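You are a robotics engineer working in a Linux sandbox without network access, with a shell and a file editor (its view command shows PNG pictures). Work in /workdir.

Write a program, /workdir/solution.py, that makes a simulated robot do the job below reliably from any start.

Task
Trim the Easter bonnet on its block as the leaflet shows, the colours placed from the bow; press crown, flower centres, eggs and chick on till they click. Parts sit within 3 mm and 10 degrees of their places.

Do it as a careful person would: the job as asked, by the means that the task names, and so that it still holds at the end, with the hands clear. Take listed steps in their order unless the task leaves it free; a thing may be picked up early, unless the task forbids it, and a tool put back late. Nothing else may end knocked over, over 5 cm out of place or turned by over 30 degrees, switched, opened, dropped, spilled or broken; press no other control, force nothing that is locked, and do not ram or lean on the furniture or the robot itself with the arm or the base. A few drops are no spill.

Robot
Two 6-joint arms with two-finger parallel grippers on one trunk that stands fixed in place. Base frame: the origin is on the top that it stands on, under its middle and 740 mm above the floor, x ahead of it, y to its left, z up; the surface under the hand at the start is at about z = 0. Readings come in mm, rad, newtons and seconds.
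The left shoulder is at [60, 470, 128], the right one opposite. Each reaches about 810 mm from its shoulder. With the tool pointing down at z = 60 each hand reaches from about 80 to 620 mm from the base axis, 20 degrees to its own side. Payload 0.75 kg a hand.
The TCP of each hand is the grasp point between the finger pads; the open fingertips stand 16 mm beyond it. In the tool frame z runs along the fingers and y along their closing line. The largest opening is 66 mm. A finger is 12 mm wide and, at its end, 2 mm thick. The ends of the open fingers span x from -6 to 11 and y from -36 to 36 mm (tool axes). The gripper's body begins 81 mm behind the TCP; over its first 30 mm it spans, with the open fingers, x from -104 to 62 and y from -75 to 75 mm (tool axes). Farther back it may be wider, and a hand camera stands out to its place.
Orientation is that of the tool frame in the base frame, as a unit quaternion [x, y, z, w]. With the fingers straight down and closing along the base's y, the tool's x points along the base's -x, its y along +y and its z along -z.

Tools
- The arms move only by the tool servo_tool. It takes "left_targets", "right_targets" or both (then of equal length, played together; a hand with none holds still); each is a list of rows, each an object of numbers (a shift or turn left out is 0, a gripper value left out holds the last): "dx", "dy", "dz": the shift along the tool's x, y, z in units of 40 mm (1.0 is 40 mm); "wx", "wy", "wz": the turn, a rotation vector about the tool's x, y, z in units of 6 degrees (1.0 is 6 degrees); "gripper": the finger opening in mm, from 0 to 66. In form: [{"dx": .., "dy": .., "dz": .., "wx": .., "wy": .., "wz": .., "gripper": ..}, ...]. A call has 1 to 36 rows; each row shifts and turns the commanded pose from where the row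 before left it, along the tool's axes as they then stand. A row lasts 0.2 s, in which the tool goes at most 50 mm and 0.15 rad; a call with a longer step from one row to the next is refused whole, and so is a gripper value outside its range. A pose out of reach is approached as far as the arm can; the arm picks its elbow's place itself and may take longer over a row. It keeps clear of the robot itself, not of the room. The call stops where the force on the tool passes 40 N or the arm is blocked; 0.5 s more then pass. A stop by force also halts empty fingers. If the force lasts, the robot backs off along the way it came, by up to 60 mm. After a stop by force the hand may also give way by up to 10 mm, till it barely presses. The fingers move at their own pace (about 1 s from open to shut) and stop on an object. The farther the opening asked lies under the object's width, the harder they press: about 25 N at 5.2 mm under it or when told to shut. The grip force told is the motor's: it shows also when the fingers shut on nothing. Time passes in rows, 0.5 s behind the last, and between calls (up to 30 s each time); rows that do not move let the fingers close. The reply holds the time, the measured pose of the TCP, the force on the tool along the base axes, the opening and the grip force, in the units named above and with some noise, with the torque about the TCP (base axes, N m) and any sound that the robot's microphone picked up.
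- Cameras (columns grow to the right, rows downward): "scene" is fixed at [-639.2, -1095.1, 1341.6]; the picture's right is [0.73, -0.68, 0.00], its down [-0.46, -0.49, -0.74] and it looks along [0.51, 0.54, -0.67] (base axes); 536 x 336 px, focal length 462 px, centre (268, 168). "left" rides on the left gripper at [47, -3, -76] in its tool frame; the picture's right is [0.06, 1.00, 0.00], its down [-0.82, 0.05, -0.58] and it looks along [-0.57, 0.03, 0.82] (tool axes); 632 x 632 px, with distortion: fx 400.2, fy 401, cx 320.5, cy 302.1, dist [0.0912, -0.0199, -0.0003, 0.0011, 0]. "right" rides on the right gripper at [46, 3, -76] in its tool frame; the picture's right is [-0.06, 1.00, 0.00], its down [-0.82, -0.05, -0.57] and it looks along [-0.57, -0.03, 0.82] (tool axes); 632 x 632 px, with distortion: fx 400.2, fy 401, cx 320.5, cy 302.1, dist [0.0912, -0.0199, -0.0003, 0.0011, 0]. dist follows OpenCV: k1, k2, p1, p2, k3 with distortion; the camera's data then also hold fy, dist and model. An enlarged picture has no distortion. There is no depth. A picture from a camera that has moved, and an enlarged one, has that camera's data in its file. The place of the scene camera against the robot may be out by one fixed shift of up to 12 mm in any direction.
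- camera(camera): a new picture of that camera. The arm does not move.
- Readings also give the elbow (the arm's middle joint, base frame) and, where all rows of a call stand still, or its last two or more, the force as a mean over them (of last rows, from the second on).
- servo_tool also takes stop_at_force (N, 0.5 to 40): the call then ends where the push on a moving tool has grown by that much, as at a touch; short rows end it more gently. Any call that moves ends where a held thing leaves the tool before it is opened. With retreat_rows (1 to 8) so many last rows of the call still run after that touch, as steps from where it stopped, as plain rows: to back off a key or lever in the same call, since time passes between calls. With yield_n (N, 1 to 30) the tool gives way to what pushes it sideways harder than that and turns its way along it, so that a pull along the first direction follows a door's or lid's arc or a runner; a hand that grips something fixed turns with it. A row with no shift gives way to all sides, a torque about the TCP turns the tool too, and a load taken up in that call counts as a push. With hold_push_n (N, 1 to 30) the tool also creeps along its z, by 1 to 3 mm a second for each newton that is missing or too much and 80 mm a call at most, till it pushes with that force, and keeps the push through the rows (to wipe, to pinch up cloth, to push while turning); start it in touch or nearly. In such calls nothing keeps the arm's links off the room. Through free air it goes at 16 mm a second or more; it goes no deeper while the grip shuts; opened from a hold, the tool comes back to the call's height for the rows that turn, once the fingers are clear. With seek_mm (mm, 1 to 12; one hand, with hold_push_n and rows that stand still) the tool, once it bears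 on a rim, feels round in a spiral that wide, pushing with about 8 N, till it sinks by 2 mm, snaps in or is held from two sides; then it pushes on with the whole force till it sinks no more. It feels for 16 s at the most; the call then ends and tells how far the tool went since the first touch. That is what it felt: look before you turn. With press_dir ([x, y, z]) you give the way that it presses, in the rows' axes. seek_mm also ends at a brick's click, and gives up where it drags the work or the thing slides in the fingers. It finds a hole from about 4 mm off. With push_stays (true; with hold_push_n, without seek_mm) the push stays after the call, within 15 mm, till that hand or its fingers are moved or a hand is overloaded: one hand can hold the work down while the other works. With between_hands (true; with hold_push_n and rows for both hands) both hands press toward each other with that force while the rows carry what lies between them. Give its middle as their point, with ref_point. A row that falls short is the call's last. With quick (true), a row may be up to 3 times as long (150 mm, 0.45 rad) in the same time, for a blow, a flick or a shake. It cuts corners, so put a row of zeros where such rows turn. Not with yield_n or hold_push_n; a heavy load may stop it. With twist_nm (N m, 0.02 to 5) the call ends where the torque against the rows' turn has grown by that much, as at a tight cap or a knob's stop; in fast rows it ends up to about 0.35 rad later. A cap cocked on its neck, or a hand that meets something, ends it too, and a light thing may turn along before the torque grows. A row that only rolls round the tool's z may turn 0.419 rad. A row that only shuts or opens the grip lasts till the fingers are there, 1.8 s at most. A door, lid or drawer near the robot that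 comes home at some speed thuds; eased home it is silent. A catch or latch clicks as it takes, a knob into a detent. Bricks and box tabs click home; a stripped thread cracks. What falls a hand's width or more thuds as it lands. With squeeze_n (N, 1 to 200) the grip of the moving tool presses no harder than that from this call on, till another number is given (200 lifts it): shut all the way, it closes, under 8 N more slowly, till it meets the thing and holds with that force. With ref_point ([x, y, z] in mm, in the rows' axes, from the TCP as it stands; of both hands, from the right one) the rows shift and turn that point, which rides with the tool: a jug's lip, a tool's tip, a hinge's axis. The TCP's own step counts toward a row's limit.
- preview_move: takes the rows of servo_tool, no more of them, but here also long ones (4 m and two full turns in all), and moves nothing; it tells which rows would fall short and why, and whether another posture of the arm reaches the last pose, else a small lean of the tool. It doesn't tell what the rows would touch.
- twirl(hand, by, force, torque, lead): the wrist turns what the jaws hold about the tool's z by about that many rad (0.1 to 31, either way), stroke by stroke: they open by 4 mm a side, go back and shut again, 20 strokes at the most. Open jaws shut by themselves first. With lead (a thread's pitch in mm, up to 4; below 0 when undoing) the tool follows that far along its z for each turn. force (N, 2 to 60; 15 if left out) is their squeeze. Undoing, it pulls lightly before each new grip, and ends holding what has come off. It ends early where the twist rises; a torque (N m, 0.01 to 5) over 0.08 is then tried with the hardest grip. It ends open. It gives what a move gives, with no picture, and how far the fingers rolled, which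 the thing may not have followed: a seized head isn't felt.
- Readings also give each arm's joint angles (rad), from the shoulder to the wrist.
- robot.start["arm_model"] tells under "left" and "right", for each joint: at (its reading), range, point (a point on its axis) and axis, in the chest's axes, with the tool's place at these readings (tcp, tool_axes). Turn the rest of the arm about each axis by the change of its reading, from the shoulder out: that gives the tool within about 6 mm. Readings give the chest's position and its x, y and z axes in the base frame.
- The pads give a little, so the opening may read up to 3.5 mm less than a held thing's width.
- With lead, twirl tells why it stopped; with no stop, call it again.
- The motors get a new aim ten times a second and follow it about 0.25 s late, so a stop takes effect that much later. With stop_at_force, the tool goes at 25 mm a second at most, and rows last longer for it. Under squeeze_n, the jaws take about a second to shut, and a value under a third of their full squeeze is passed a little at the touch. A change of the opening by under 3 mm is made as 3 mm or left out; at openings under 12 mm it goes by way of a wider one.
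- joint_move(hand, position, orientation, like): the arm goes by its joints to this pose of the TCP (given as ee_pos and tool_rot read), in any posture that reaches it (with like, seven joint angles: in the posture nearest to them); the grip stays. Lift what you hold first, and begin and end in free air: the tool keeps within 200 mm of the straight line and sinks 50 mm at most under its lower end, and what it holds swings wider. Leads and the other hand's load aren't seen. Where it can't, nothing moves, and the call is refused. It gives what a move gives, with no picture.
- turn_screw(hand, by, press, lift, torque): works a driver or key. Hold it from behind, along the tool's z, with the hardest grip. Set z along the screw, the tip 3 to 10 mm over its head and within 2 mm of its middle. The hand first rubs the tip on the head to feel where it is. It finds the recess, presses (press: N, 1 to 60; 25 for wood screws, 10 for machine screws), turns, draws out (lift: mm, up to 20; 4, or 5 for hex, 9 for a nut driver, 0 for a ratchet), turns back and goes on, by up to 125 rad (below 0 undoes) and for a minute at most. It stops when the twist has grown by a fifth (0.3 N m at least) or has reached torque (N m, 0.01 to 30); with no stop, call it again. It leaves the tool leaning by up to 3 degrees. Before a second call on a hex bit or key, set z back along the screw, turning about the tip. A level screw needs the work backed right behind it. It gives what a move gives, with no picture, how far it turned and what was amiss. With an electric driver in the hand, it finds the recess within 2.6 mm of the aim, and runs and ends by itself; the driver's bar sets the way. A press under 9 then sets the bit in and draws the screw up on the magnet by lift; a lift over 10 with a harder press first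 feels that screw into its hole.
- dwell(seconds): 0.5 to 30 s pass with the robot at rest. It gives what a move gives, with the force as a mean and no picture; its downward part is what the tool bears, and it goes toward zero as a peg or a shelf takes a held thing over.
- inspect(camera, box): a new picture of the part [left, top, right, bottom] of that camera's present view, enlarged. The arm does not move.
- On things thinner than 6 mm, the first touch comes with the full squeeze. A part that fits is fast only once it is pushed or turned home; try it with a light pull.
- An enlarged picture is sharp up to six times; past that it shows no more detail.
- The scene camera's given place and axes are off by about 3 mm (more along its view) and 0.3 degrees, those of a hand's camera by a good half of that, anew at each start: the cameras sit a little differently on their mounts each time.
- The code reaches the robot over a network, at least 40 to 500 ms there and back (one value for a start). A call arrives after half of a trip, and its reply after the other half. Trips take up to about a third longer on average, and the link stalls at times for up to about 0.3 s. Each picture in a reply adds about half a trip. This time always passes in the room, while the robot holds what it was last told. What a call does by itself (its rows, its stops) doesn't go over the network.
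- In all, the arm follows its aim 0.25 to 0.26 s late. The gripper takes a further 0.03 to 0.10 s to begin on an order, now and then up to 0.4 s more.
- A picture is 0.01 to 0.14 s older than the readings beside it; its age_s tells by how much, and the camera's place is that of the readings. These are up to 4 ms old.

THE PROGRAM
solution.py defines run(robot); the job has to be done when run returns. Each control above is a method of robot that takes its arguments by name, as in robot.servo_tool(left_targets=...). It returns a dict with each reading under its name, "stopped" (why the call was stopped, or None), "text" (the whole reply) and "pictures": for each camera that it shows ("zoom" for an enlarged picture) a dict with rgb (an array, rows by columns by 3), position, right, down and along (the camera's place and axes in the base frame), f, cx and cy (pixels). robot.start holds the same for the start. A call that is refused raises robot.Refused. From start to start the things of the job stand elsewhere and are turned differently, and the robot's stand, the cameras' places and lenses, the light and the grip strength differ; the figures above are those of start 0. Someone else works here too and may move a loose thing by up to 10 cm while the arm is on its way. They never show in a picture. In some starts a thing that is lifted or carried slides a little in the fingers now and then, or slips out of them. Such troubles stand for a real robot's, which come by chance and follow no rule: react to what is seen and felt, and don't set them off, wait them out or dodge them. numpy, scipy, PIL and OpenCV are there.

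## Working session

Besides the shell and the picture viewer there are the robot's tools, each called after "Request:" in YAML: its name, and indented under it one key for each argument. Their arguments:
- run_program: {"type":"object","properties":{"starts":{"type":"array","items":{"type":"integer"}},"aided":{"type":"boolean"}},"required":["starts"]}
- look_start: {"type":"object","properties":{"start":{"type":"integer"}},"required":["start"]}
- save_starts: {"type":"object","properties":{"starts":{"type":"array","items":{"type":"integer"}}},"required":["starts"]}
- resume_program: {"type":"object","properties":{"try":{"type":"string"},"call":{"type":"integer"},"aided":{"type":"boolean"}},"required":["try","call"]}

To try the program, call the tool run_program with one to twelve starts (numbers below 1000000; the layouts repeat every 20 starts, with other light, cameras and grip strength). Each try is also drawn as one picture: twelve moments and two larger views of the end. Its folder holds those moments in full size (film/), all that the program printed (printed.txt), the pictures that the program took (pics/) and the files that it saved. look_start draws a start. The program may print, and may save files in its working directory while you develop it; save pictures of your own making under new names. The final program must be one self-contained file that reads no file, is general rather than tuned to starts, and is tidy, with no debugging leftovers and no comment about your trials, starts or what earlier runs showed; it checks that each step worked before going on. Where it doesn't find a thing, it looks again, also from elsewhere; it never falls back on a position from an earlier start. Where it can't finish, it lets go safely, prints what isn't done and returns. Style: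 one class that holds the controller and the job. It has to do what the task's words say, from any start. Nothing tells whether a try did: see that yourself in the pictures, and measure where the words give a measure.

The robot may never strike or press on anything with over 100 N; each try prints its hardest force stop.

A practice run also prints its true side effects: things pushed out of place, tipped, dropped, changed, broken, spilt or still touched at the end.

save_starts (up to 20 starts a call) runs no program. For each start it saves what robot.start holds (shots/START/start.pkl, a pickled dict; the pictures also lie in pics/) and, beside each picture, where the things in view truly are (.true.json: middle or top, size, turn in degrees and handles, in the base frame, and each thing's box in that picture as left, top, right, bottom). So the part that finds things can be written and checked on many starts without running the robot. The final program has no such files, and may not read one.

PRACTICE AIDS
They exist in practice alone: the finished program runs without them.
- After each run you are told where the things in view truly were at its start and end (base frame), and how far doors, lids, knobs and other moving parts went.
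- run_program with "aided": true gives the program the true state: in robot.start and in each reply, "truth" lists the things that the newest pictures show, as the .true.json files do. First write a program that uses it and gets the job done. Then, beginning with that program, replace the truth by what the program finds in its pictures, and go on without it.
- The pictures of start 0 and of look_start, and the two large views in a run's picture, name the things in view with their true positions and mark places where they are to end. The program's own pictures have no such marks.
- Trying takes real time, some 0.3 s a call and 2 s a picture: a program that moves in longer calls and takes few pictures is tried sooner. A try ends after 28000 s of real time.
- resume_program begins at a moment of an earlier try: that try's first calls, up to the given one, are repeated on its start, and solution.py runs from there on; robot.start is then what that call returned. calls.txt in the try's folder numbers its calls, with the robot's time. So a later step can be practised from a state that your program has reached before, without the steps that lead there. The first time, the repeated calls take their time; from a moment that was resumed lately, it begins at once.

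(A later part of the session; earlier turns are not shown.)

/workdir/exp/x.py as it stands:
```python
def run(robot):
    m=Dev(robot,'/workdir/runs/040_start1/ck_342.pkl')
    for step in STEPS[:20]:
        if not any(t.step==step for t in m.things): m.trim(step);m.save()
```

Request:
run_program:
  starts: [0,2,3]
  aided: true

```text
start 0: the program ran to its end; ended at 2126 s after 1086 calls; force stops 0; side effects: none; picture: runs/042_start0/film.png
truly, at the start (base frame, mm): wooden hat block middle [253.0, -26.0, 34.0], turned -89.0 degrees; bonnet brim middle [215.0, 233.0, 13.0], turned -125.0 degrees; lilac hatband middle [407.0, 190.0, 7.0], turned 14.0 degrees; yarn nest middle [429.0, 322.0, 7.0], turned -105.0 degrees; felt leaf ring middle [224.0, -180.0, 6.0], turned 130.0 degrees; large pink flower middle [371.0, -324.0, 9.0], turned 22.0 degrees; small purple flower middle [451.0, -403.0, 9.0], turned 106.0 degrees; felt leaf ring middle [225.0, -437.0, 6.0], turned -174.0 degrees; large lilac flower middle [290.0, -322.0, 9.0], turned -64.0 degrees; small white flower middle [-4.0, -188.0, 9.0], turned 127.0 degrees; felt leaf ring middle [204.0, -331.0, 6.0], turned -59.0 degrees; large purple flower middle [373.0, -243.0, 9.0], turned 76.0 degrees; small pink flower middle [1.0, -298.0, 9.0], turned 127.0 degrees; bonnet crown middle [428.0, 85.0, 26.0], turned -80.0 degrees; felt chick middle [378.0, 415.0, 12.0], turned -18.0 degrees; blue felt egg middle [219.0, -118.0, 12.0], turned 70.0 degrees
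truly, at the end (base frame, mm): wooden hat block middle [254.0, -26.0, 34.0], turned -89.0 degrees; bonnet brim middle [254.0, -26.0, 53.0], turned -121.0 degrees; lilac hatband middle [254.0, -26.0, 50.0], turned -24.0 degrees; yarn nest middle [254.0, -25.0, 86.0], turned -106.0 degrees; felt leaf ring middle [211.0, -75.0, 49.0], turned 119.0 degrees; large pink flower middle [212.0, -76.0, 55.0], turned 29.0 degrees; felt leaf ring middle [225.0, -437.0, 6.0], turned -174.0 degrees; large lilac flower middle [319.0, -38.0, 55.0], turned -91.0 degrees; felt leaf ring middle [319.0, -38.0, 49.0], turned -1.0 degrees; large purple flower middle [233.0, 36.0, 52.0], turned 89.0 degrees; small pink flower middle [198.0, 17.0, 55.0], turned 130.0 degrees; bonnet crown middle [254.0, -26.0, 69.0], turned -84.0 degrees; felt chick middle [254.0, -26.0, 103.0], turned -111.0 degrees; blue felt egg middle [219.0, -118.0, 12.0], turned 70.0 degrees; orange felt egg middle [276.0, -88.0, 60.0], turned -99.0 degrees; long divider middle [318.0, -484.0, 19.0], turned 0.0 degrees

 
 
 
 
 
 
 
 
 
 
 
 
 
 
 
 
 
 
 
 
 
 
 
 
 
 
 
 
 
 
 
 
 
 
 
 
 
 
 
 
 
 
 
 
 
 
 
 
 
 
 
 
 
 
 
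 
 
 
 
 
 
 
 
 
 
 
 
 
 
 
 
 
 
 
 
 
 
 
 
 
 
 
 
 
 
 
 
 
 
 
 
 
 
 
 
 
 
 
 
 
 
 
 
 
 
 
 
 
 
 
 
 
 
 
 
 
 
 
 
 
 
 
 
 
 
 
 
 
 
 
 
 
 
 
 
 
 
 
 
 
 
 
 
 
 
 
 
 
 
 
 
 
 
 
 
 
 
 
 
 
 
 
 
 
 
 
 
 
 
 
 
 
 
 
 
 
 
 
 
 
 
 
 
 
 
 
 
 
 
 
 
 
 
 
 
 
 
 
 
 
 
 
 
 
 
 
 
 
 
 
 
 
 
 
 
 
 
 
 
 
 
 
 
 
 
 
 
 
 
 
 
 
 
 
 
 
 
 
 
 
 
 
 
 
 
 
 
 
 
 
 
 
 
 
 
 
 
 
 
 
 
 
 
 
 
 
 
 
 
 
 
 
 
 
 
 
 
 
 
 
 
 
 
 
 
 
 
 
 
 
 
 
 
 
 
 
 
 
 
 
 
 
 
 
 
 
 
 
 
 
 
 
 
 
 
 
 
 
 
 
 
 
 
 
 
 
 
 
 
 
 
 
 
 
 
 
 
 
 
 
 
 
 
 
 
 
 
 
 
 
 
 
 
 
 
 
 
 
 
 
 
 
 
 
 
 
 
 
 
 
 
 
 
 
 
 
 
 
 
 
 
 
 
 
 
 
 
 
 
 
 
 
 
 
 
 
 
 
 
 
 
 
 
 
 
 
 
 
 
 
 
 
 
 
 
 
 
 
 
 
 
 
 
 
 
 
 
 
 
 
 
 
 
 
 
 
 
 
 
 
 
 
 
 
 
 
 
 
 
 
 
 
 
 
 
 
 
 
 
 
 
 
 
 
 
 
 
 
 
 
 
 
 
 
 
 
 
 
 
 
 
 
 
 
 
 
 
 
 
 
 
 
 
 
 
 
 
 
 
 
 
 
 
 
 
 
 
 
 
 
 
 
 
 
 
 
 
 
 
 
 
 
 
 
 
 
 
 
 
 
 
 
 
 
 
 
 
 
 
 
 
 
 
 
 
 
 
 
 
 
 
 
 
 
 
 
 
 
 
 
 
 
 
 
 
 
 
 
 
 
 
 
 
 
 
 
 
 
 
 
 
 
 
 
 
 
 
 
 
 
 
 
 
 
 
 
 
 
 
 
 
 
 
 
 
 
 
 
 
 
 
 
 
 
 
 
 
 
 
 
 
 
 
 
 
 
 
 
 
 
 
 
 
 
 
 
 
 
 
 
 
 
 
 
 
 
 
 
 
 
 
 
 
 
 
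 
 
 
 
 
 
 
 
 
 
 
 
 
 
 
 
 
 
 
 
 
 
 
 
 
 
 
 
 
 
 
 
 
 
 
 
 
 
 
 
 
 
 
 
 
 
 
 
 
 
 
 
 
 
 
 
 
 
 
 
 
 
 
 
 
 
 
 
 
 
 
 
 
 
 
 
 
 
 
 
 
 
 
 
 
 
 
 
 
 
 
 
 
 
 
 
 
 
 
 
 
 
 
 
 
 
 
 
 
 
 
 
 
 
 
 
 
 
 
 
 
 
 
 
 
 
 
 
 
 
 
 
 
 
 
 
 
 
 
 
 
 
 
 
 
 
 
 
 
 
 
 
 
 
 
 
 
 
 
 
 
 
 
 
 
 
 
 
 
 
 
 
 
 
 
 
 
 
 
 
 
 
 
 
 
 
 
 
 
 
 
 
 
 
 
 
 
 
 
 
 
 
 
 
 
 
 
 
 
 
 
 
 
 
 
 
 
 
 
 
 
 
 
 
 
 
 
 
 
 
 
 
 
 
 
 
 
 
 
 
 
 
 
 
 
 
 
 
 
 
 
 
 
 
 
 
 
 
 
 
 
 
 
 
 
 
 
 
 
 
 
 
 
 
 
 
 
 
 
 
 
 
 
 
 
 
 
 
 
 
 
 
 
 
 
 
 
 
 
 
 
 
 
 
 
 
 
 
 
 
 
 
 
 
 
 
 
 
 
 
 
 
 
 
 
 
 
 
 
 
 
 
 
 
 
 
 
 
 
 
 
 
 
 
 
 
 
 
 
 
 
 
 
 
 
 
 
 
 
 
 
 
 
 
 
 
 
 
 
 
 
 
 
 
 
 
 
 
 
 
 
 
 
 
 
 
 
 
 
 
 
 
 
 
 
 
 
 
 
 
 
 
 
 
 
 
 
 
 
 
 
 
 
 
 
 
 
 
 
 
 
 
 
 
 
 
 
 
 
 
 
 
 
 
 
 
 
 
 
 
 
 
 
 
 
 
 
 
 
 
 
 
 
 
 
 
 
 
 
 
 
 
 
 
 
 
 
 
 
 
 
 
 
 
 
 
 
 
 
 
 
 
 
 
 
 
 
 
 
 
 
 
 
 
 
 
 
 
 
 
 
 
 
 
 
 
 
 
 
 
 
 
 
 
 
 
 
 
 
 
 
 
 
 
 
 
 
 
 
 
 
 
 
 
 
 
 
 
 
 
 
 
 
 END [(('leaf', 'green'), 320), (('small', 'pink'), 320), (('egg', 'blue'), 20)] 2415 s real 206 s cpu

start 2: the program ran to its end; ended at 2284 s after 1117 calls; force stops 0; side effects: none; picture: runs/042_start2/film.png
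truly, at the start (base frame, mm): wooden hat block middle [339.0, 68.0, 34.0], turned -103.0 degrees; bonnet brim middle [220.0, 348.0, 13.0], turned -92.0 degrees; lilac hatband middle [449.0, 230.0, 7.0], turned -31.0 degrees; yarn nest middle [391.0, 452.0, 7.0], turned -59.0 degrees; felt leaf ring middle [194.0, -85.0, 6.0], turned -80.0 degrees; large pink flower middle [424.0, -306.0, 9.0], turned 20.0 degrees; small purple flower middle [193.0, -156.0, 9.0], turned 179.0 degrees; felt leaf ring middle [101.0, -153.0, 6.0], turned 127.0 degrees; large lilac flower middle [335.0, -261.0, 9.0], turned -73.0 degrees; small white flower middle [155.0, -344.0, 9.0], turned -75.0 degrees; felt leaf ring middle [248.0, -300.0, 6.0], turned -57.0 degrees; large purple flower middle [173.0, 29.0, 9.0], turned -15.0 degrees; small pink flower middle [346.0, -130.0, 9.0], turned -29.0 degrees; bonnet crown middle [492.0, 399.0, 26.0], turned 147.0 degrees; felt chick middle [431.0, 306.0, 12.0], turned -84.0 degrees; flower centre middle [296.0, -178.0, 8.0], turned 33.0 degrees
truly, at the end (base frame, mm): bonnet brim middle [341.0, 68.0, 53.0], turned -86.0 degrees; lilac hatband middle [341.0, 68.0, 50.0], turned -32.0 degrees; yarn nest middle [391.0, 452.0, 7.0], turned -59.0 degrees; felt leaf ring middle [300.0, 142.0, 49.0], turned 148.0 degrees; large pink flower middle [348.0, 134.0, 52.0], turned -3.0 degrees; small purple flower middle [306.0, 129.0, 57.0], turned -176.0 degrees; felt leaf ring middle [304.0, 10.0, 59.0], turned 90.0 degrees; large lilac flower middle [344.0, -265.0, 9.0], turned -74.0 degrees; small white flower middle [335.0, 3.0, 56.0], turned 156.0 degrees; felt leaf ring middle [281.0, 40.0, 50.0], turned -80.0 degrees; large purple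 flower middle [374.0, 9.0, 52.0], turned -82.0 degrees; small pink flower middle [411.0, 83.0, 55.0], turned 44.0 degrees; bonnet crown middle [341.0, 68.0, 69.0], turned 151.0 degrees; felt chick middle [431.0, 306.0, 12.0], turned -84.0 degrees; flower centre middle [334.0, 2.0, 65.0], turned 117.0 degrees; blue felt egg middle [453.0, -163.0, 12.0], turned -34.0 degrees
 
 
 
 
 
 
 
 
 
 
 
 
 
 
 
 
 
 
 
 
 
 
 
 
 
 
 
 
 
 
 
 
 
 
 
 
 
 
 
 
 
 
 
 
 
 
 
 
 
 
 
 
 
 
 
 
 
 
 
 
 
 
 
 
 
 
 
 
 
 
 
 
 
 
 
 
 
 
 
 
 
 
 
 
 
 
 
 
 
 
 
 
 
 
 
 
 
 
 
 
 
 
 
 
 
 
 
 
 
 
 
 
 
 
 
 
 
 
 
 
 
 
 
 
 
 
 
 
 
 
 
 
 
 
 
 
 
 
 
 
 
 
 
 
 
 
 
 
 
 
 
 
 
 
 
 
 
 
 
 
 
 
 
 
 
 
 
 
 
 
 
 
 
 
 
 
 
 
 
 
 
 
 
 
 
 
 
 
 
 
 
 
 
 
 
 
 
 
 
 
 
 
 
 
 
 
 
 
 
 
 
 
 
 
 
 
 
 
 
 
 
 
 
 
 
 
 
 
 
 
 
 
 
 
 
 
 
 
 
 
 
 
 
 
 
 
 
 
 
 
 
 
 
 
 
 
 
 
 
 
 
 
 
 
 
 
 
 
 
 
 
 
 
 
 
 
 
 
 
 
 
 
 
 
 
 
 
 
 
 
 
 
 
 
 
 
 
 
 
 
 
 
 
 
 
 
 
 
 
 
 
 
 
 
 
 
 
 
 
 
 
 
 
 
 
 
 
 
 
 
 
 
 
 
 
 
 
 
 
 
 
 
 
 
 
 
 
 
 
 
 
 
 
 
 
 
 
 
 
 
 
 
 
 
 
 
 
 
 
 
 
 
 
 
 
 
 
 
 
 
 
 
 
 
 
 
 
 
 
 
 
 
 
 
 
 
 
 
 
 
 
 
 
 
 
 
 
 
 
 
 
 
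 
 
 
 
 
 
 
 
 
 
 
 
 
 
 
 
 
 
 
 
 
 
 
 
 
 
 
 
 
 
 
 
 
 
 
 
 
 
 
 
 
 
 
 
 
 
 
 
 
 
 
 
 
 
 
 
 
 
 
 
 
 
 
 
 
 
 
 
 
 
 
 
 
 
 
 
 
 
 
 
 
 
 
 
 
 
 
 
 
 
 
 
 
 
 
 
 
 
 
 
 
 
 
 
 
 
 
 
 
 
 
 
 
 
 
 
 
 
 
 
 
 
 
 
 
 
 
 
 
 
 
 
 
 
 
 
 
 
 
 
 
 
 
 
 
 
 
 
 
 
 
 
 
 
 
 
 
 
 
 
 
 
 
 
 
 
 
 
 
 
 
 
 
 
 
 
 
 
 
 
 
 
 
 
 
 
 
 
 
 
 
 
 
 
 
 
 
 
 
 
 
 
 
 
 
 
 
 
 
 
 
 
 
 
 
 
 
 
 
 
 
 
 
 
 
 
 
 
 
 
 
 
 
 
 
 
 
 
 
 
 
 
 
 
 
 
 
 
 
 
 
 
 
 
 
 
 
 
 
 
 
 
 
 
 
 
 
 
 
 
 
 
 
 
 
 
 
 
 
 
 
 
 
 
 
 
 
 
 
 
 
 
 
 
 
 
 
 
 
 
 
 
 
 
 
 
 
 
 
 
 
 
 
 
 
 
 
 
 
 
 
 
 
 
 
 
 
 
 
 
 
 
 
 
 
 
 
 
 
 
 
 
 
 
 
 
 
 
 
 
 
 
 
 
 
 
 
 
 
 
 
 
 
 
 
 
 
 
 
 
 
 
 
 
 
 
 
 
 
 
 
 
 
 
 
 
 
 
 
 
 
 
 
 
 
 
 
 
 
 
 
 
 
 
 
 
 
 
 
 
 
 
 
 
 
 
 
 
 
 
 
 
 
 
 
 
 
 
 
 
 
 
 
 
 
 
 
 
 
 
 
 
 
 
 
 
 
 
 
 
 
 
 
 
 
 
 
 
 
 
 
 
 
 
 
 
 
 
 
 
 
 
 
 
 
 
 
 
 
 
 
 
 
 
 
 
 
 
 
 
 
 
 
 
 
 
 
 
 
 
 
 
 
 
 
 
 
 
 
 
 
 
 
 
 
 
 
 
 
 
 
 
 
 
 
 
 
 
 
 
 
 
 
 
 
 
 
 
 
 
 
 
 
 
 
 
 
 
 
 
 
 
 
 
 
 
 
 
 
 
 
 
 
 
 
 
 
 
 
 
 
 
 
 
 
 
 
 
 
 
 
 
 
 
 
 
 
 
 
 
 
 
 
 
 
 
 
 
 
 
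 
 
 
 
 
 
 
 
 
 
 
 
 
 
 
 
 
 
 
 
 
 
 
 
 
 
 
 
 
 
 
 
 
 
 
 
 
 
 
 
 
 
 
 
 
 
 
 
 
 
 
 
 
 
 
 
 
 
 
 
 
 
 
 
 
 
 
 
 
 
 
 
 
 
 
 
 
 
 
 
 
 
 
 
 
 
 
 
 
 
 
 
 
 
 
 
 
 
 
 
 
 
 
 
 
 
 
 
 
 
 
 
 
 
 
 
 
 
 
 
 
 
 
 
 
 
 
 
 
 
 
 
 
 
 
 
 
 
 
 
 
 
 
 
 
 
 
 
 
 
 
 
 
 
 
 
 
 
 
 
 
 
 
 
 
 
 
 
 
 
 
 END [(('leaf', 'green'), 320), (('large', 'lilac'), 200), (('small', 'pink'), 320), (('centre', 'gold'), 320)] 2454 s real 177 s cpu

start 3: the program ran to its end; ended at 1936 s after 760 calls; force stops 1, the hardest at 40 N; side effects: hat large is still touched; picture: runs/042_start3/film.png
truly, at the start (base frame, mm): wooden hat block middle [326.0, 140.0, 34.0], turned -95.0 degrees; bonnet brim middle [302.0, 361.0, 13.0], turned -106.0 degrees; lilac hatband middle [476.0, 275.0, 7.0], turned -80.0 degrees; yarn nest middle [483.0, 442.0, 7.0], turned 112.0 degrees; felt leaf ring middle [251.0, -21.0, 6.0], turned -84.0 degrees; large pink flower middle [377.0, -107.0, 9.0], turned -100.0 degrees; small purple flower middle [88.0, -86.0, 9.0], turned -65.0 degrees; felt leaf ring middle [105.0, 16.0, 6.0], turned -175.0 degrees; large lilac flower middle [352.0, -190.0, 9.0], turned 0.0 degrees; small white flower middle [417.0, -10.0, 9.0], turned 131.0 degrees; felt leaf ring middle [244.0, -231.0, 6.0], turned -159.0 degrees; large purple flower middle [335.0, -27.0, 9.0], turned -42.0 degrees; small pink flower middle [155.0, -67.0, 9.0], turned -74.0 degrees; bonnet crown middle [462.0, 188.0, 26.0], turned -80.0 degrees; felt chick middle [421.0, 554.0, 12.0], turned 96.0 degrees; flower centre middle [487.0, 349.0, 8.0], turned 132.0 degrees
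truly, at the end (base frame, mm): wooden hat block middle [326.0, 139.0, 34.0], turned -95.0 degrees; bonnet brim middle [326.0, 140.0, 53.0], turned -105.0 degrees; lilac hatband middle [326.0, 140.0, 50.0], turned -83.0 degrees; felt leaf ring middle [391.0, 147.0, 49.0], turned -44.0 degrees; large pink flower middle [356.0, 437.0, 289.0], turned 170.0 degrees; small purple flower middle [360.0, 436.0, 292.0], turned -70.0 degrees; felt leaf ring middle [298.0, 80.0, 49.0], turned -164.0 degrees; large lilac flower middle [391.0, 146.0, 55.0], turned -15.0 degrees; small white flower middle [417.0, -10.0, 9.0], turned 131.0 degrees; felt leaf ring middle [287.0, 195.0, 49.0], turned 75.0 degrees; large purple flower middle [288.0, 194.0, 55.0], turned 105.0 degrees; small pink flower middle [155.0, -67.0, 9.0], turned -74.0 degrees; bonnet crown middle [326.0, 140.0, 69.0], turned -73.0 degrees; felt chick middle [421.0, 554.0, 12.0], turned 96.0 degrees; flower centre middle [490.0, 351.0, 8.0], turned 131.0 degrees; blue felt egg middle [278.0, -138.0, 12.0], turned -103.0 degrees

 
 
 
 
 
 
 
 
 
 
 
 
 
 
 
 
 
 
 
 
 
 
 
 
 
 
 
 
 
 
 
 
 
 
 
 
 
 
 
 
 
 
 
 
 
 
 
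 
 
 
 
 
 
 
 
 
 
 
 
 
 
 
 
 
 
 
 
 
 
 
 
 
 
 
 
 
 
 
 
 
 
 
 
 
 
 
 
 
 
 
 
 
 
 
 
 
 
 
 
 
 
 
 
 
 
 
 
 
 
 
 
 
 
 
 
 
 
 
 
 
 
 
 
 
 
 
 
 
 
 
 
 
 
 
 
 
 
 
 
 
 
 
 
 
 
 
 
 
 
 
 
 
 
 
 
 
 
 
 
 
 
 
 
 
 
 
 
 
 
 
 
 
 
 
 
 
 
 
 
 
 
 
 
 
 
 
 
 
 
 
 
 
 
 
 
 
 
 
 
 
 
 
 
 
 
 
 
 
 
 
 
 
 
 
 
 
 
 
 
 
 
 
 
 
 
 
 
 
 
 
 
 
 
 
 
 
 
 
 
 
 
 
 
 
 
 
 
 
 
 
 
 
 
 
 
 
 
 
 
 
 
 
 
 
 
 
 
 
 
 
 
 
 
 
 
 
 
 
 
 
 
 
 
 
 
 
 
 
 
 
 
 
 
 
 
 
 
 
 
 
 
 
 
 
 
 
 
 
 
 
 
 
 
 
 
 
 
 
 
 
 
 
 
 
 
 
 
 
 
 
 
 
 
 
 
 
 
 
 
 
 
 
 
 
 
 
 
 
 
 
 
 
 
 
 
 
 
 
 
 
 
 
 
 
 
 
 
 
 
 
 
 
 
 
 
 
 
 
 
 
 
 
 
 
 
 
 
 
 
 
 
 
 
 
 
 
 
 
 
 
 
 
 
 
 
 
 
 
 
 
 
 
 
 
 
 
 
 
 
 
 
 
 
 
 
 
 
 
 
 
 
 
 
 
 
 
 
 
 
 
 
 
 
 
 
 
 
 
 
 
 
 
 
 
 
 
 
 
 
 
 
 
 
 
 
 
 
 
 
 
 
 
 
 
 
 
 
 
 
 
 
 
 
 
 
 
 
 
 
 
 
 
 
 
 
 
 
 
 
 
 
 
 
 
 
 
 
 
 
 
 
 
 
 
 
 
 
 
 
 
 
 
 
 
 
 
 
 
 
 
 
 
 
 
 
 
 
 
 
 
 
 
 
 
 
 
 
 
 
 
 
 
 
 
 
 
 
 
 
 
 
 
 
 
 
 
 
 
 
 
 
 
 
 
 
 
 
 
 
 
 
 
 
 
 
 
 
 
 
 
 
 
 
 
 
 
 
 
 
 
 
 
 
 
 
 
 
 
 
 
 
 
 
 
 
 
 
 
 
 
 
 
 
 
 
 
 
 
 
 
 
 
 
 
 
 
 
 
 
 
 
 
 
 
 
 
 
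 
 
 
 
 
 
 
 
 
 
 
 
 
 
 
 
 
 
 
 
 
 
 
 
 
 
 
 
 
 
 
 
 
 
 
 
 
 
 
 
 
 
 
 
 
 
 
 
 
 
 
 
 
 
 
 
 
 
 
 
 
 
 
 
 
 
 
 
 
 
 
 
 
 
 
 
 
 
 
 
 
 
 
 
 
 
 
 
 
 
 
 
 
 
 
 
 
 
 
 
 
 
 
 
 
 
 
 
 
 
 
 
 
 
 
 
 
 
 
 
 
 
 
 
 
 
 
 
 
 
 
 
 
 
 
 
 
 
 
 
 
 
 
 
 
 
 
 
 
 
 
 
 
 
 
 
 
 
 
 
 
 
 
 
 
 
 
 
 
 
 
 
 
 
 
 
 
 
 
 
 
 
 
 
 
 
 
 
 
 
 
 
 
 
 
 
 
 
 
 
 
 
 
 
 
 
 
 
 
 
 
 
 
 
 
 
 
 
 
 
 
 
 
 
 
 
 
 
 
 
 
 
 
 
 
 
 
 
 
 
 
 
 
 
 
 
 
 
 
 
 
 
 
 
 
 
 
 
 
 
 
 
 
 
 
 
 
 
 
 
 
 
 
 
 
 
 
 
 
 
 
 
 
 
 
 
 
 
 
 
 
 
 
 
 
 
 
 
 
 
 
 
 
 
 
 
 
 
 
 
 
 
 
 
 
 
 
 
 
 
 
 
 
 
 
 
 
 
 
 
 
 
 
 
 
 
 
 
 
 
 
 
 
 
 
 
 
 
 
 
 
 
 
 
 
 
 
 
 
 
 
 
 
 
 
 
 
 
 
 
 
 
 
 
 
 
 
 
 
 
 
 
 
 
 
 
 
 
 
 
 
 
 
 
 
 
 
 
 
 
 
 
 
 
 
 
 
 
 
 
 
 
 
 
 
 
 
 
 
 
 
 
 
 
 
 
 
 
 
 
 
 
 
 
 
 
 
 
 
 
 
 
 
 
 
 
 
 
 
 
 
 
 
 
 
 
 
 
 
 
 
 
 
 
 
 
 
 
 
 
 
 
 
 
 
 
 
 
 
 
 
 
 
 
 
 
 
 
 
 
 
 
 
 
 
 
 
 
 
 
 
 
 
 
 
 
 
 
 
 
 
 
 
 
 
 
 
 
 
 
 
 
 
 
 
 
 
 
 
 
 
 
 
 
 
 END [(('small', 'white'), 200), (('small', 'pink'), 320), (('centre', 'gold'), 200), (('centre', 'gold'), 320)] 2476 s real 198 s cpu
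```

```bash
cd /workdir; grep -E "MISHAP|FAILED|seated|Error" runs/042_start*/printed.txt | cut -c6-190
```

```text
042_start0/printed.txt:[90 216s l] seated True False
042_start0/printed.txt:[124 264s l] seated True True
042_start0/printed.txt:[155 311s l] seated True False
042_start0/printed.txt:[188 371s r] seated True False
042_start0/printed.txt:[221 425s r] seated True False
042_start0/printed.txt:FAILED (('leaf', 'green'), 320) Traceback (most recent call last):
042_start0/printed.txt:AttributeError: 'types.SimpleNamespace' object has no attribute 'seating'
042_start0/printed.txt:[250 473s r] seated True False
042_start0/printed.txt:[280 516s r] seated True False
042_start0/printed.txt:[312 566s r] seated True False
042_start0/printed.txt:[355 644s r] seated True False
042_start0/printed.txt:[387 698s r] seated False False
042_start0/printed.txt:[400 726s r] MISHAP stopped in row 36 (right hand): the held thing left the tool; the commanded pose is now the measured one ('small', 'pink') [216.78  54.71 116.
042_start0/printed.txt:FAILED (('small', 'pink'), 320) Traceback (most recent call last):
042_start0/printed.txt:AttributeError: 'types.SimpleNamespace' object has no attribute 'seating'
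042_start0/printed.txt:[469 892s r] seated False True
042_start0/printed.txt:[548 1062s r] seated True True
042_start0/printed.txt:[631 1232s l] seated False True
042_start0/printed.txt:FAILED (('egg', 'blue'), 20) Traceback (most recent call last):
042_start0/printed.txt:AttributeError: 'types.SimpleNamespace' object has no attribute 'seating'
042_start0/printed.txt:[729 1444s r] seated True True
042_start0/printed.txt:[811 1626s r] MISHAP stopped in row 3 (right hand): the held thing left the tool; the commanded pose is now the measured one ('egg', 'lime') [301.42  27.48  95.61
042_start0/printed.txt:[924 1845s l] seated True True
042_start0/printed.txt:[957 1900s l] seated True False
042_start0/printed.txt:[1083 2112s l] seated True True
042_start2/printed.txt:[88 216s l] seated True False
042_start2/printed.txt:[126 285s l] seated True True
042_start2/printed.txt:[157 334s l] seated True False
042_start2/printed.txt:[197 409s l] seated True False
042_start2/printed.txt:[250 518s r] MISHAP stopped in row 5 (right hand): the held thing left the tool; the commanded pose is now the measured one ('leaf', 'green') [270.6   39.39  66.4
042_start2/printed.txt:[300 619s r] seated False False
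042_start2/printed.txt:FAILED (('leaf', 'green'), 320) Traceback (most recent call last):
042_start2/printed.txt:AttributeError: 'types.SimpleNamespace' object has no attribute 'seating'
042_start2/printed.txt:[323 676s r] MISHAP stopped in row 22 (right hand): the held thing left the tool; the commanded pose is now the measured one ('large', 'pink') [178.57 -77.42  65.
042_start2/printed.txt:[374 776s l] seated False False
042_start2/printed.txt:FAILED (('large', 'lilac'), 200) ening, **options)
042_start2/printed.txt:[478 985s l] seated False False
042_start2/printed.txt:[557 1124s l] seated False False
042_start2/printed.txt:[615 1239s r] seated True False
042_start2/printed.txt:[662 1330s l] MISHAP stopped in row 9 (left hand): the held thing left the tool; the commanded pose is now the measured one ('small', 'pink') [396.23 103.48  99.2
042_start2/printed.txt:FAILED (('small', 'pink'), 320) Traceback (most recent call last):
042_start2/printed.txt:AttributeError: 'types.SimpleNamespace' object has no attribute 'seating'
042_start2/printed.txt:[762 1568s l] seated True True
042_start2/printed.txt:[907 1882s r] seated True True
042_start2/printed.txt:FAILED (('centre', 'gold'), 320) Traceback (most recent call last):
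042_start2/printed.txt:    raise RuntimeError("tries")
042_start2/printed.txt:RuntimeError: tries
042_start3/printed.txt:[86 207s l] seated True False
042_start3/printed.txt:[119 262s l] seated True True
042_start3/printed.txt:[151 313s l] seated True False
042_start3/printed.txt:[184 373s l] seated True False
042_start3/printed.txt:[218 436s l] seated True False
042_start3/printed.txt:[272 542s l] seated True False
042_start3/printed.txt:[303 596s r] seated True False
042_start3/printed.txt:[360 706s l] seated True False
042_start3/printed.txt:[398 773s l] seated True False
042_start3/printed.txt:[432 832s l] seated False False
042_start3/printed.txt:FAILED (('small', 'white'), 200) Traceback (most recent call last):
042_start3/printed.txt:AttributeError: 'types.SimpleNamespace' object has no attribute 'seating'
042_start3/printed.txt:FAILED (('small', 'pink'), 320) Traceback (most recent call last):
042_start3/printed.txt:    raise RuntimeError("tries")
042_start3/printed.txt:RuntimeError: tries
042_start3/printed.txt:[548 1244s r] seated True True
042_start3/printed.txt:FAILED (('centre', 'gold'), 200) Traceback (most recent call last):
042_start3/printed.txt:AttributeError: 'types.SimpleNamespace' object has no attribute 'seating'
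042_start3/printed.txt:[707 1727s r] MISHAP the gold centre is nowhere to be seen None [ 416.04 -177.26  261.58]
042_start3/printed.txt:[741 1850s l] MISHAP stopped in row 9 (left hand): the force on the tool passed its limit at 40 N (the readings are from after the stop); the commanded pose is no
042_start3/printed.txt:FAILED (('centre', 'gold'), 320) Traceback (most recent call last):
042_start3/printed.txt:AttributeError: 'types.SimpleNamespace' object has no attribute 'seating'
```

```bash
cd /workdir && ls && wc -l src/*.py devjob.py exp/full.py && cat mk.sh rs.sh exp/full.py exp/r.py devjob.py && nproc && free -g
```

```text
__pycache__
dev.py
devjob.py
exp
mk.sh
mont.py
pics
rs.sh
runs
shots
solution.py
src
start0
tmp
  115 src/10_kin.py
  101 src/20_shapes.py
  235 src/30_vision.py
  291 src/35_detect.py
  125 src/40_space.py
   69 src/45_grips.py
  639 src/50_job.py
   38 devjob.py
   15 exp/full.py
 1628 total
#!/bin/bash
cd /workdir; cat src/*.py devjob.py $1 > solution.py; python -m py_compile solution.py
#!/bin/bash
# rs.sh RUNDIR CALL LAST
cd /workdir; sed "s#CK#$1/ck_$2.pkl#; s#LAST#$3#" exp/r.py > exp/x.py; ./mk.sh exp/x.py
def run(robot):
    t0=time.time();m=Dev(robot);m.start_up();m.survey();m.save('survey')
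    for t in m.things: print('THING',t.sort,middle(t.kind,t.frame).round(1),round(tilt(t.frame)/DEG),round(t.score,2))
    failed=[]
    for step in STEPS:
        try:
            m.trim(step);m.save()
        except Exception as e:
            print('FAILED',step,traceback.format_exc()[-700:]);failed.append(step)
            if m.held:
                try: m.put(standing(m.free_spots(m.held)[0],0)@pose(rot=m.held.frame[:3,:3]))
                except Exception: break
            if len(failed)>3 or step[0][0] in('brim','crown'): break
    m.travel(lookout(m.hand,*HOME));m.show(m.look())
    print(' \n'*1500,'END',failed,round(time.time()-t0),'s real',round(time.process_time()),'s cpu')
def run(robot):
    m=Dev(robot,'/workdir/runs/CK')
    for step in STEPS[:LAST]:
        if not any(t.step==step for t in m.things): m.trim(step);m.save()
import pickle,os,time,glob,traceback
np.set_printoptions(precision=2,suppress=True,linewidth=200)
class Counter:
    def __init__(s,robot): s.robot=robot;s.n=0;s.start=robot.start;s.time=0;s.truth=None;s.odd=None
    def __getattr__(s,name):
        def call(**kw):
            r=getattr(s.robot,name)(**kw);s.n+=1;s.time=r.get('time_s',s.time)
            if r.get('truth'): s.truth=r['truth']
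            odd=[l for l in r['text'].split('\n') if l.strip() and 'joints allow' not in l and 'stops so far' not in l and not l.startswith(('left_','right_','time_s','chest','truth'))]
            if odd and name!='camera' and odd!=s.odd: print(f'  [{s.n}] TEXT',str(odd)[:300],[k for k in r if not k.startswith(('left','right','time_s','chest','truth','text','stopped','pictures'))])
            if name!='camera': s.odd=odd
            return r
        return call
def draw(view,fits,scale=1):
    im=cv2.resize(np.clip(view.rgb[:,:,::-1],0,255).astype(np.uint8),None,fx=scale,fy=scale,interpolation=cv2.INTER_CUBIC)
    for form,frame,*txt in fits:
        P=[outline(view,s,frame)[0] for s in form.solids.values()]+[r[0][facing(view,r,frame)] for r in form.creases]
        for u in project(view,carry(frame,np.vstack(P))): cv2.circle(im,tuple(int(v) for v in np.clip((u+.5)*scale,-999,9999)),0,(0,0,255),-1)
    return im
class Dev(Milliner):
    def __init__(s,robot,ck=None):
        c=Counter(robot)
        if ck:
            s.__dict__.update(pickle.load(open(ck,'rb')));s.robot=c;c.n=s.calls;s.clicked=False;s.field=distance_field(s.heights);s.read(robot.start if 'left_ee_pos' in robot.start else s.reply)
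        else: super().__init__(c)
    def note(s,*w):
        if w[0]=='route' and w[1]<w[2]+5: return
        print(f'[{s.robot.n} {s.robot.time:.0f}s {s.hand[0]}]',*[np.round(x,2) if isinstance(x,(float,np.ndarray)) else x for x in w])
    def save(s,tag=''):
        s.calls=s.robot.n;d={k:v for k,v in s.__dict__.items() if k not in('robot','field')};d['reply']={k:v for k,v in s.reply.items() if k!='pictures'}
        d['heights']=np.float32(s.heights)
        pickle.dump(d,open(f'ck_{s.calls}.pkl','wb'));s.note('checkpoint',tag)
    def look(s):
        p=s.picture();v=s.place_view(s.view_of(s.hand,p));v.n=s.robot.n
        pickle.dump(dict(pic={k:x for k,x in p.items() if k!='rgb'},png=cv2.imencode('.png',p['rgb'])[1],hand=s.hand,opening=dict(s.opening),things=s.things,held=s.held,truth=s.robot.truth),open(f'v_{v.n}.pkl','wb'))
        return v
    def show(s,view,*fits):
        cv2.imwrite(f'd_{view.n}.jpg',draw(view,[(SHAPES.get(k,CROWNED) if isinstance(k,str) else k,f) for k,f in fits]),[cv2.IMWRITE_JPEG_QUALITY,92])
2
               total        used        free      shared  buff/cache   available
Mem:               3           0           3           0           0           3
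Swap:              0           0           0
```

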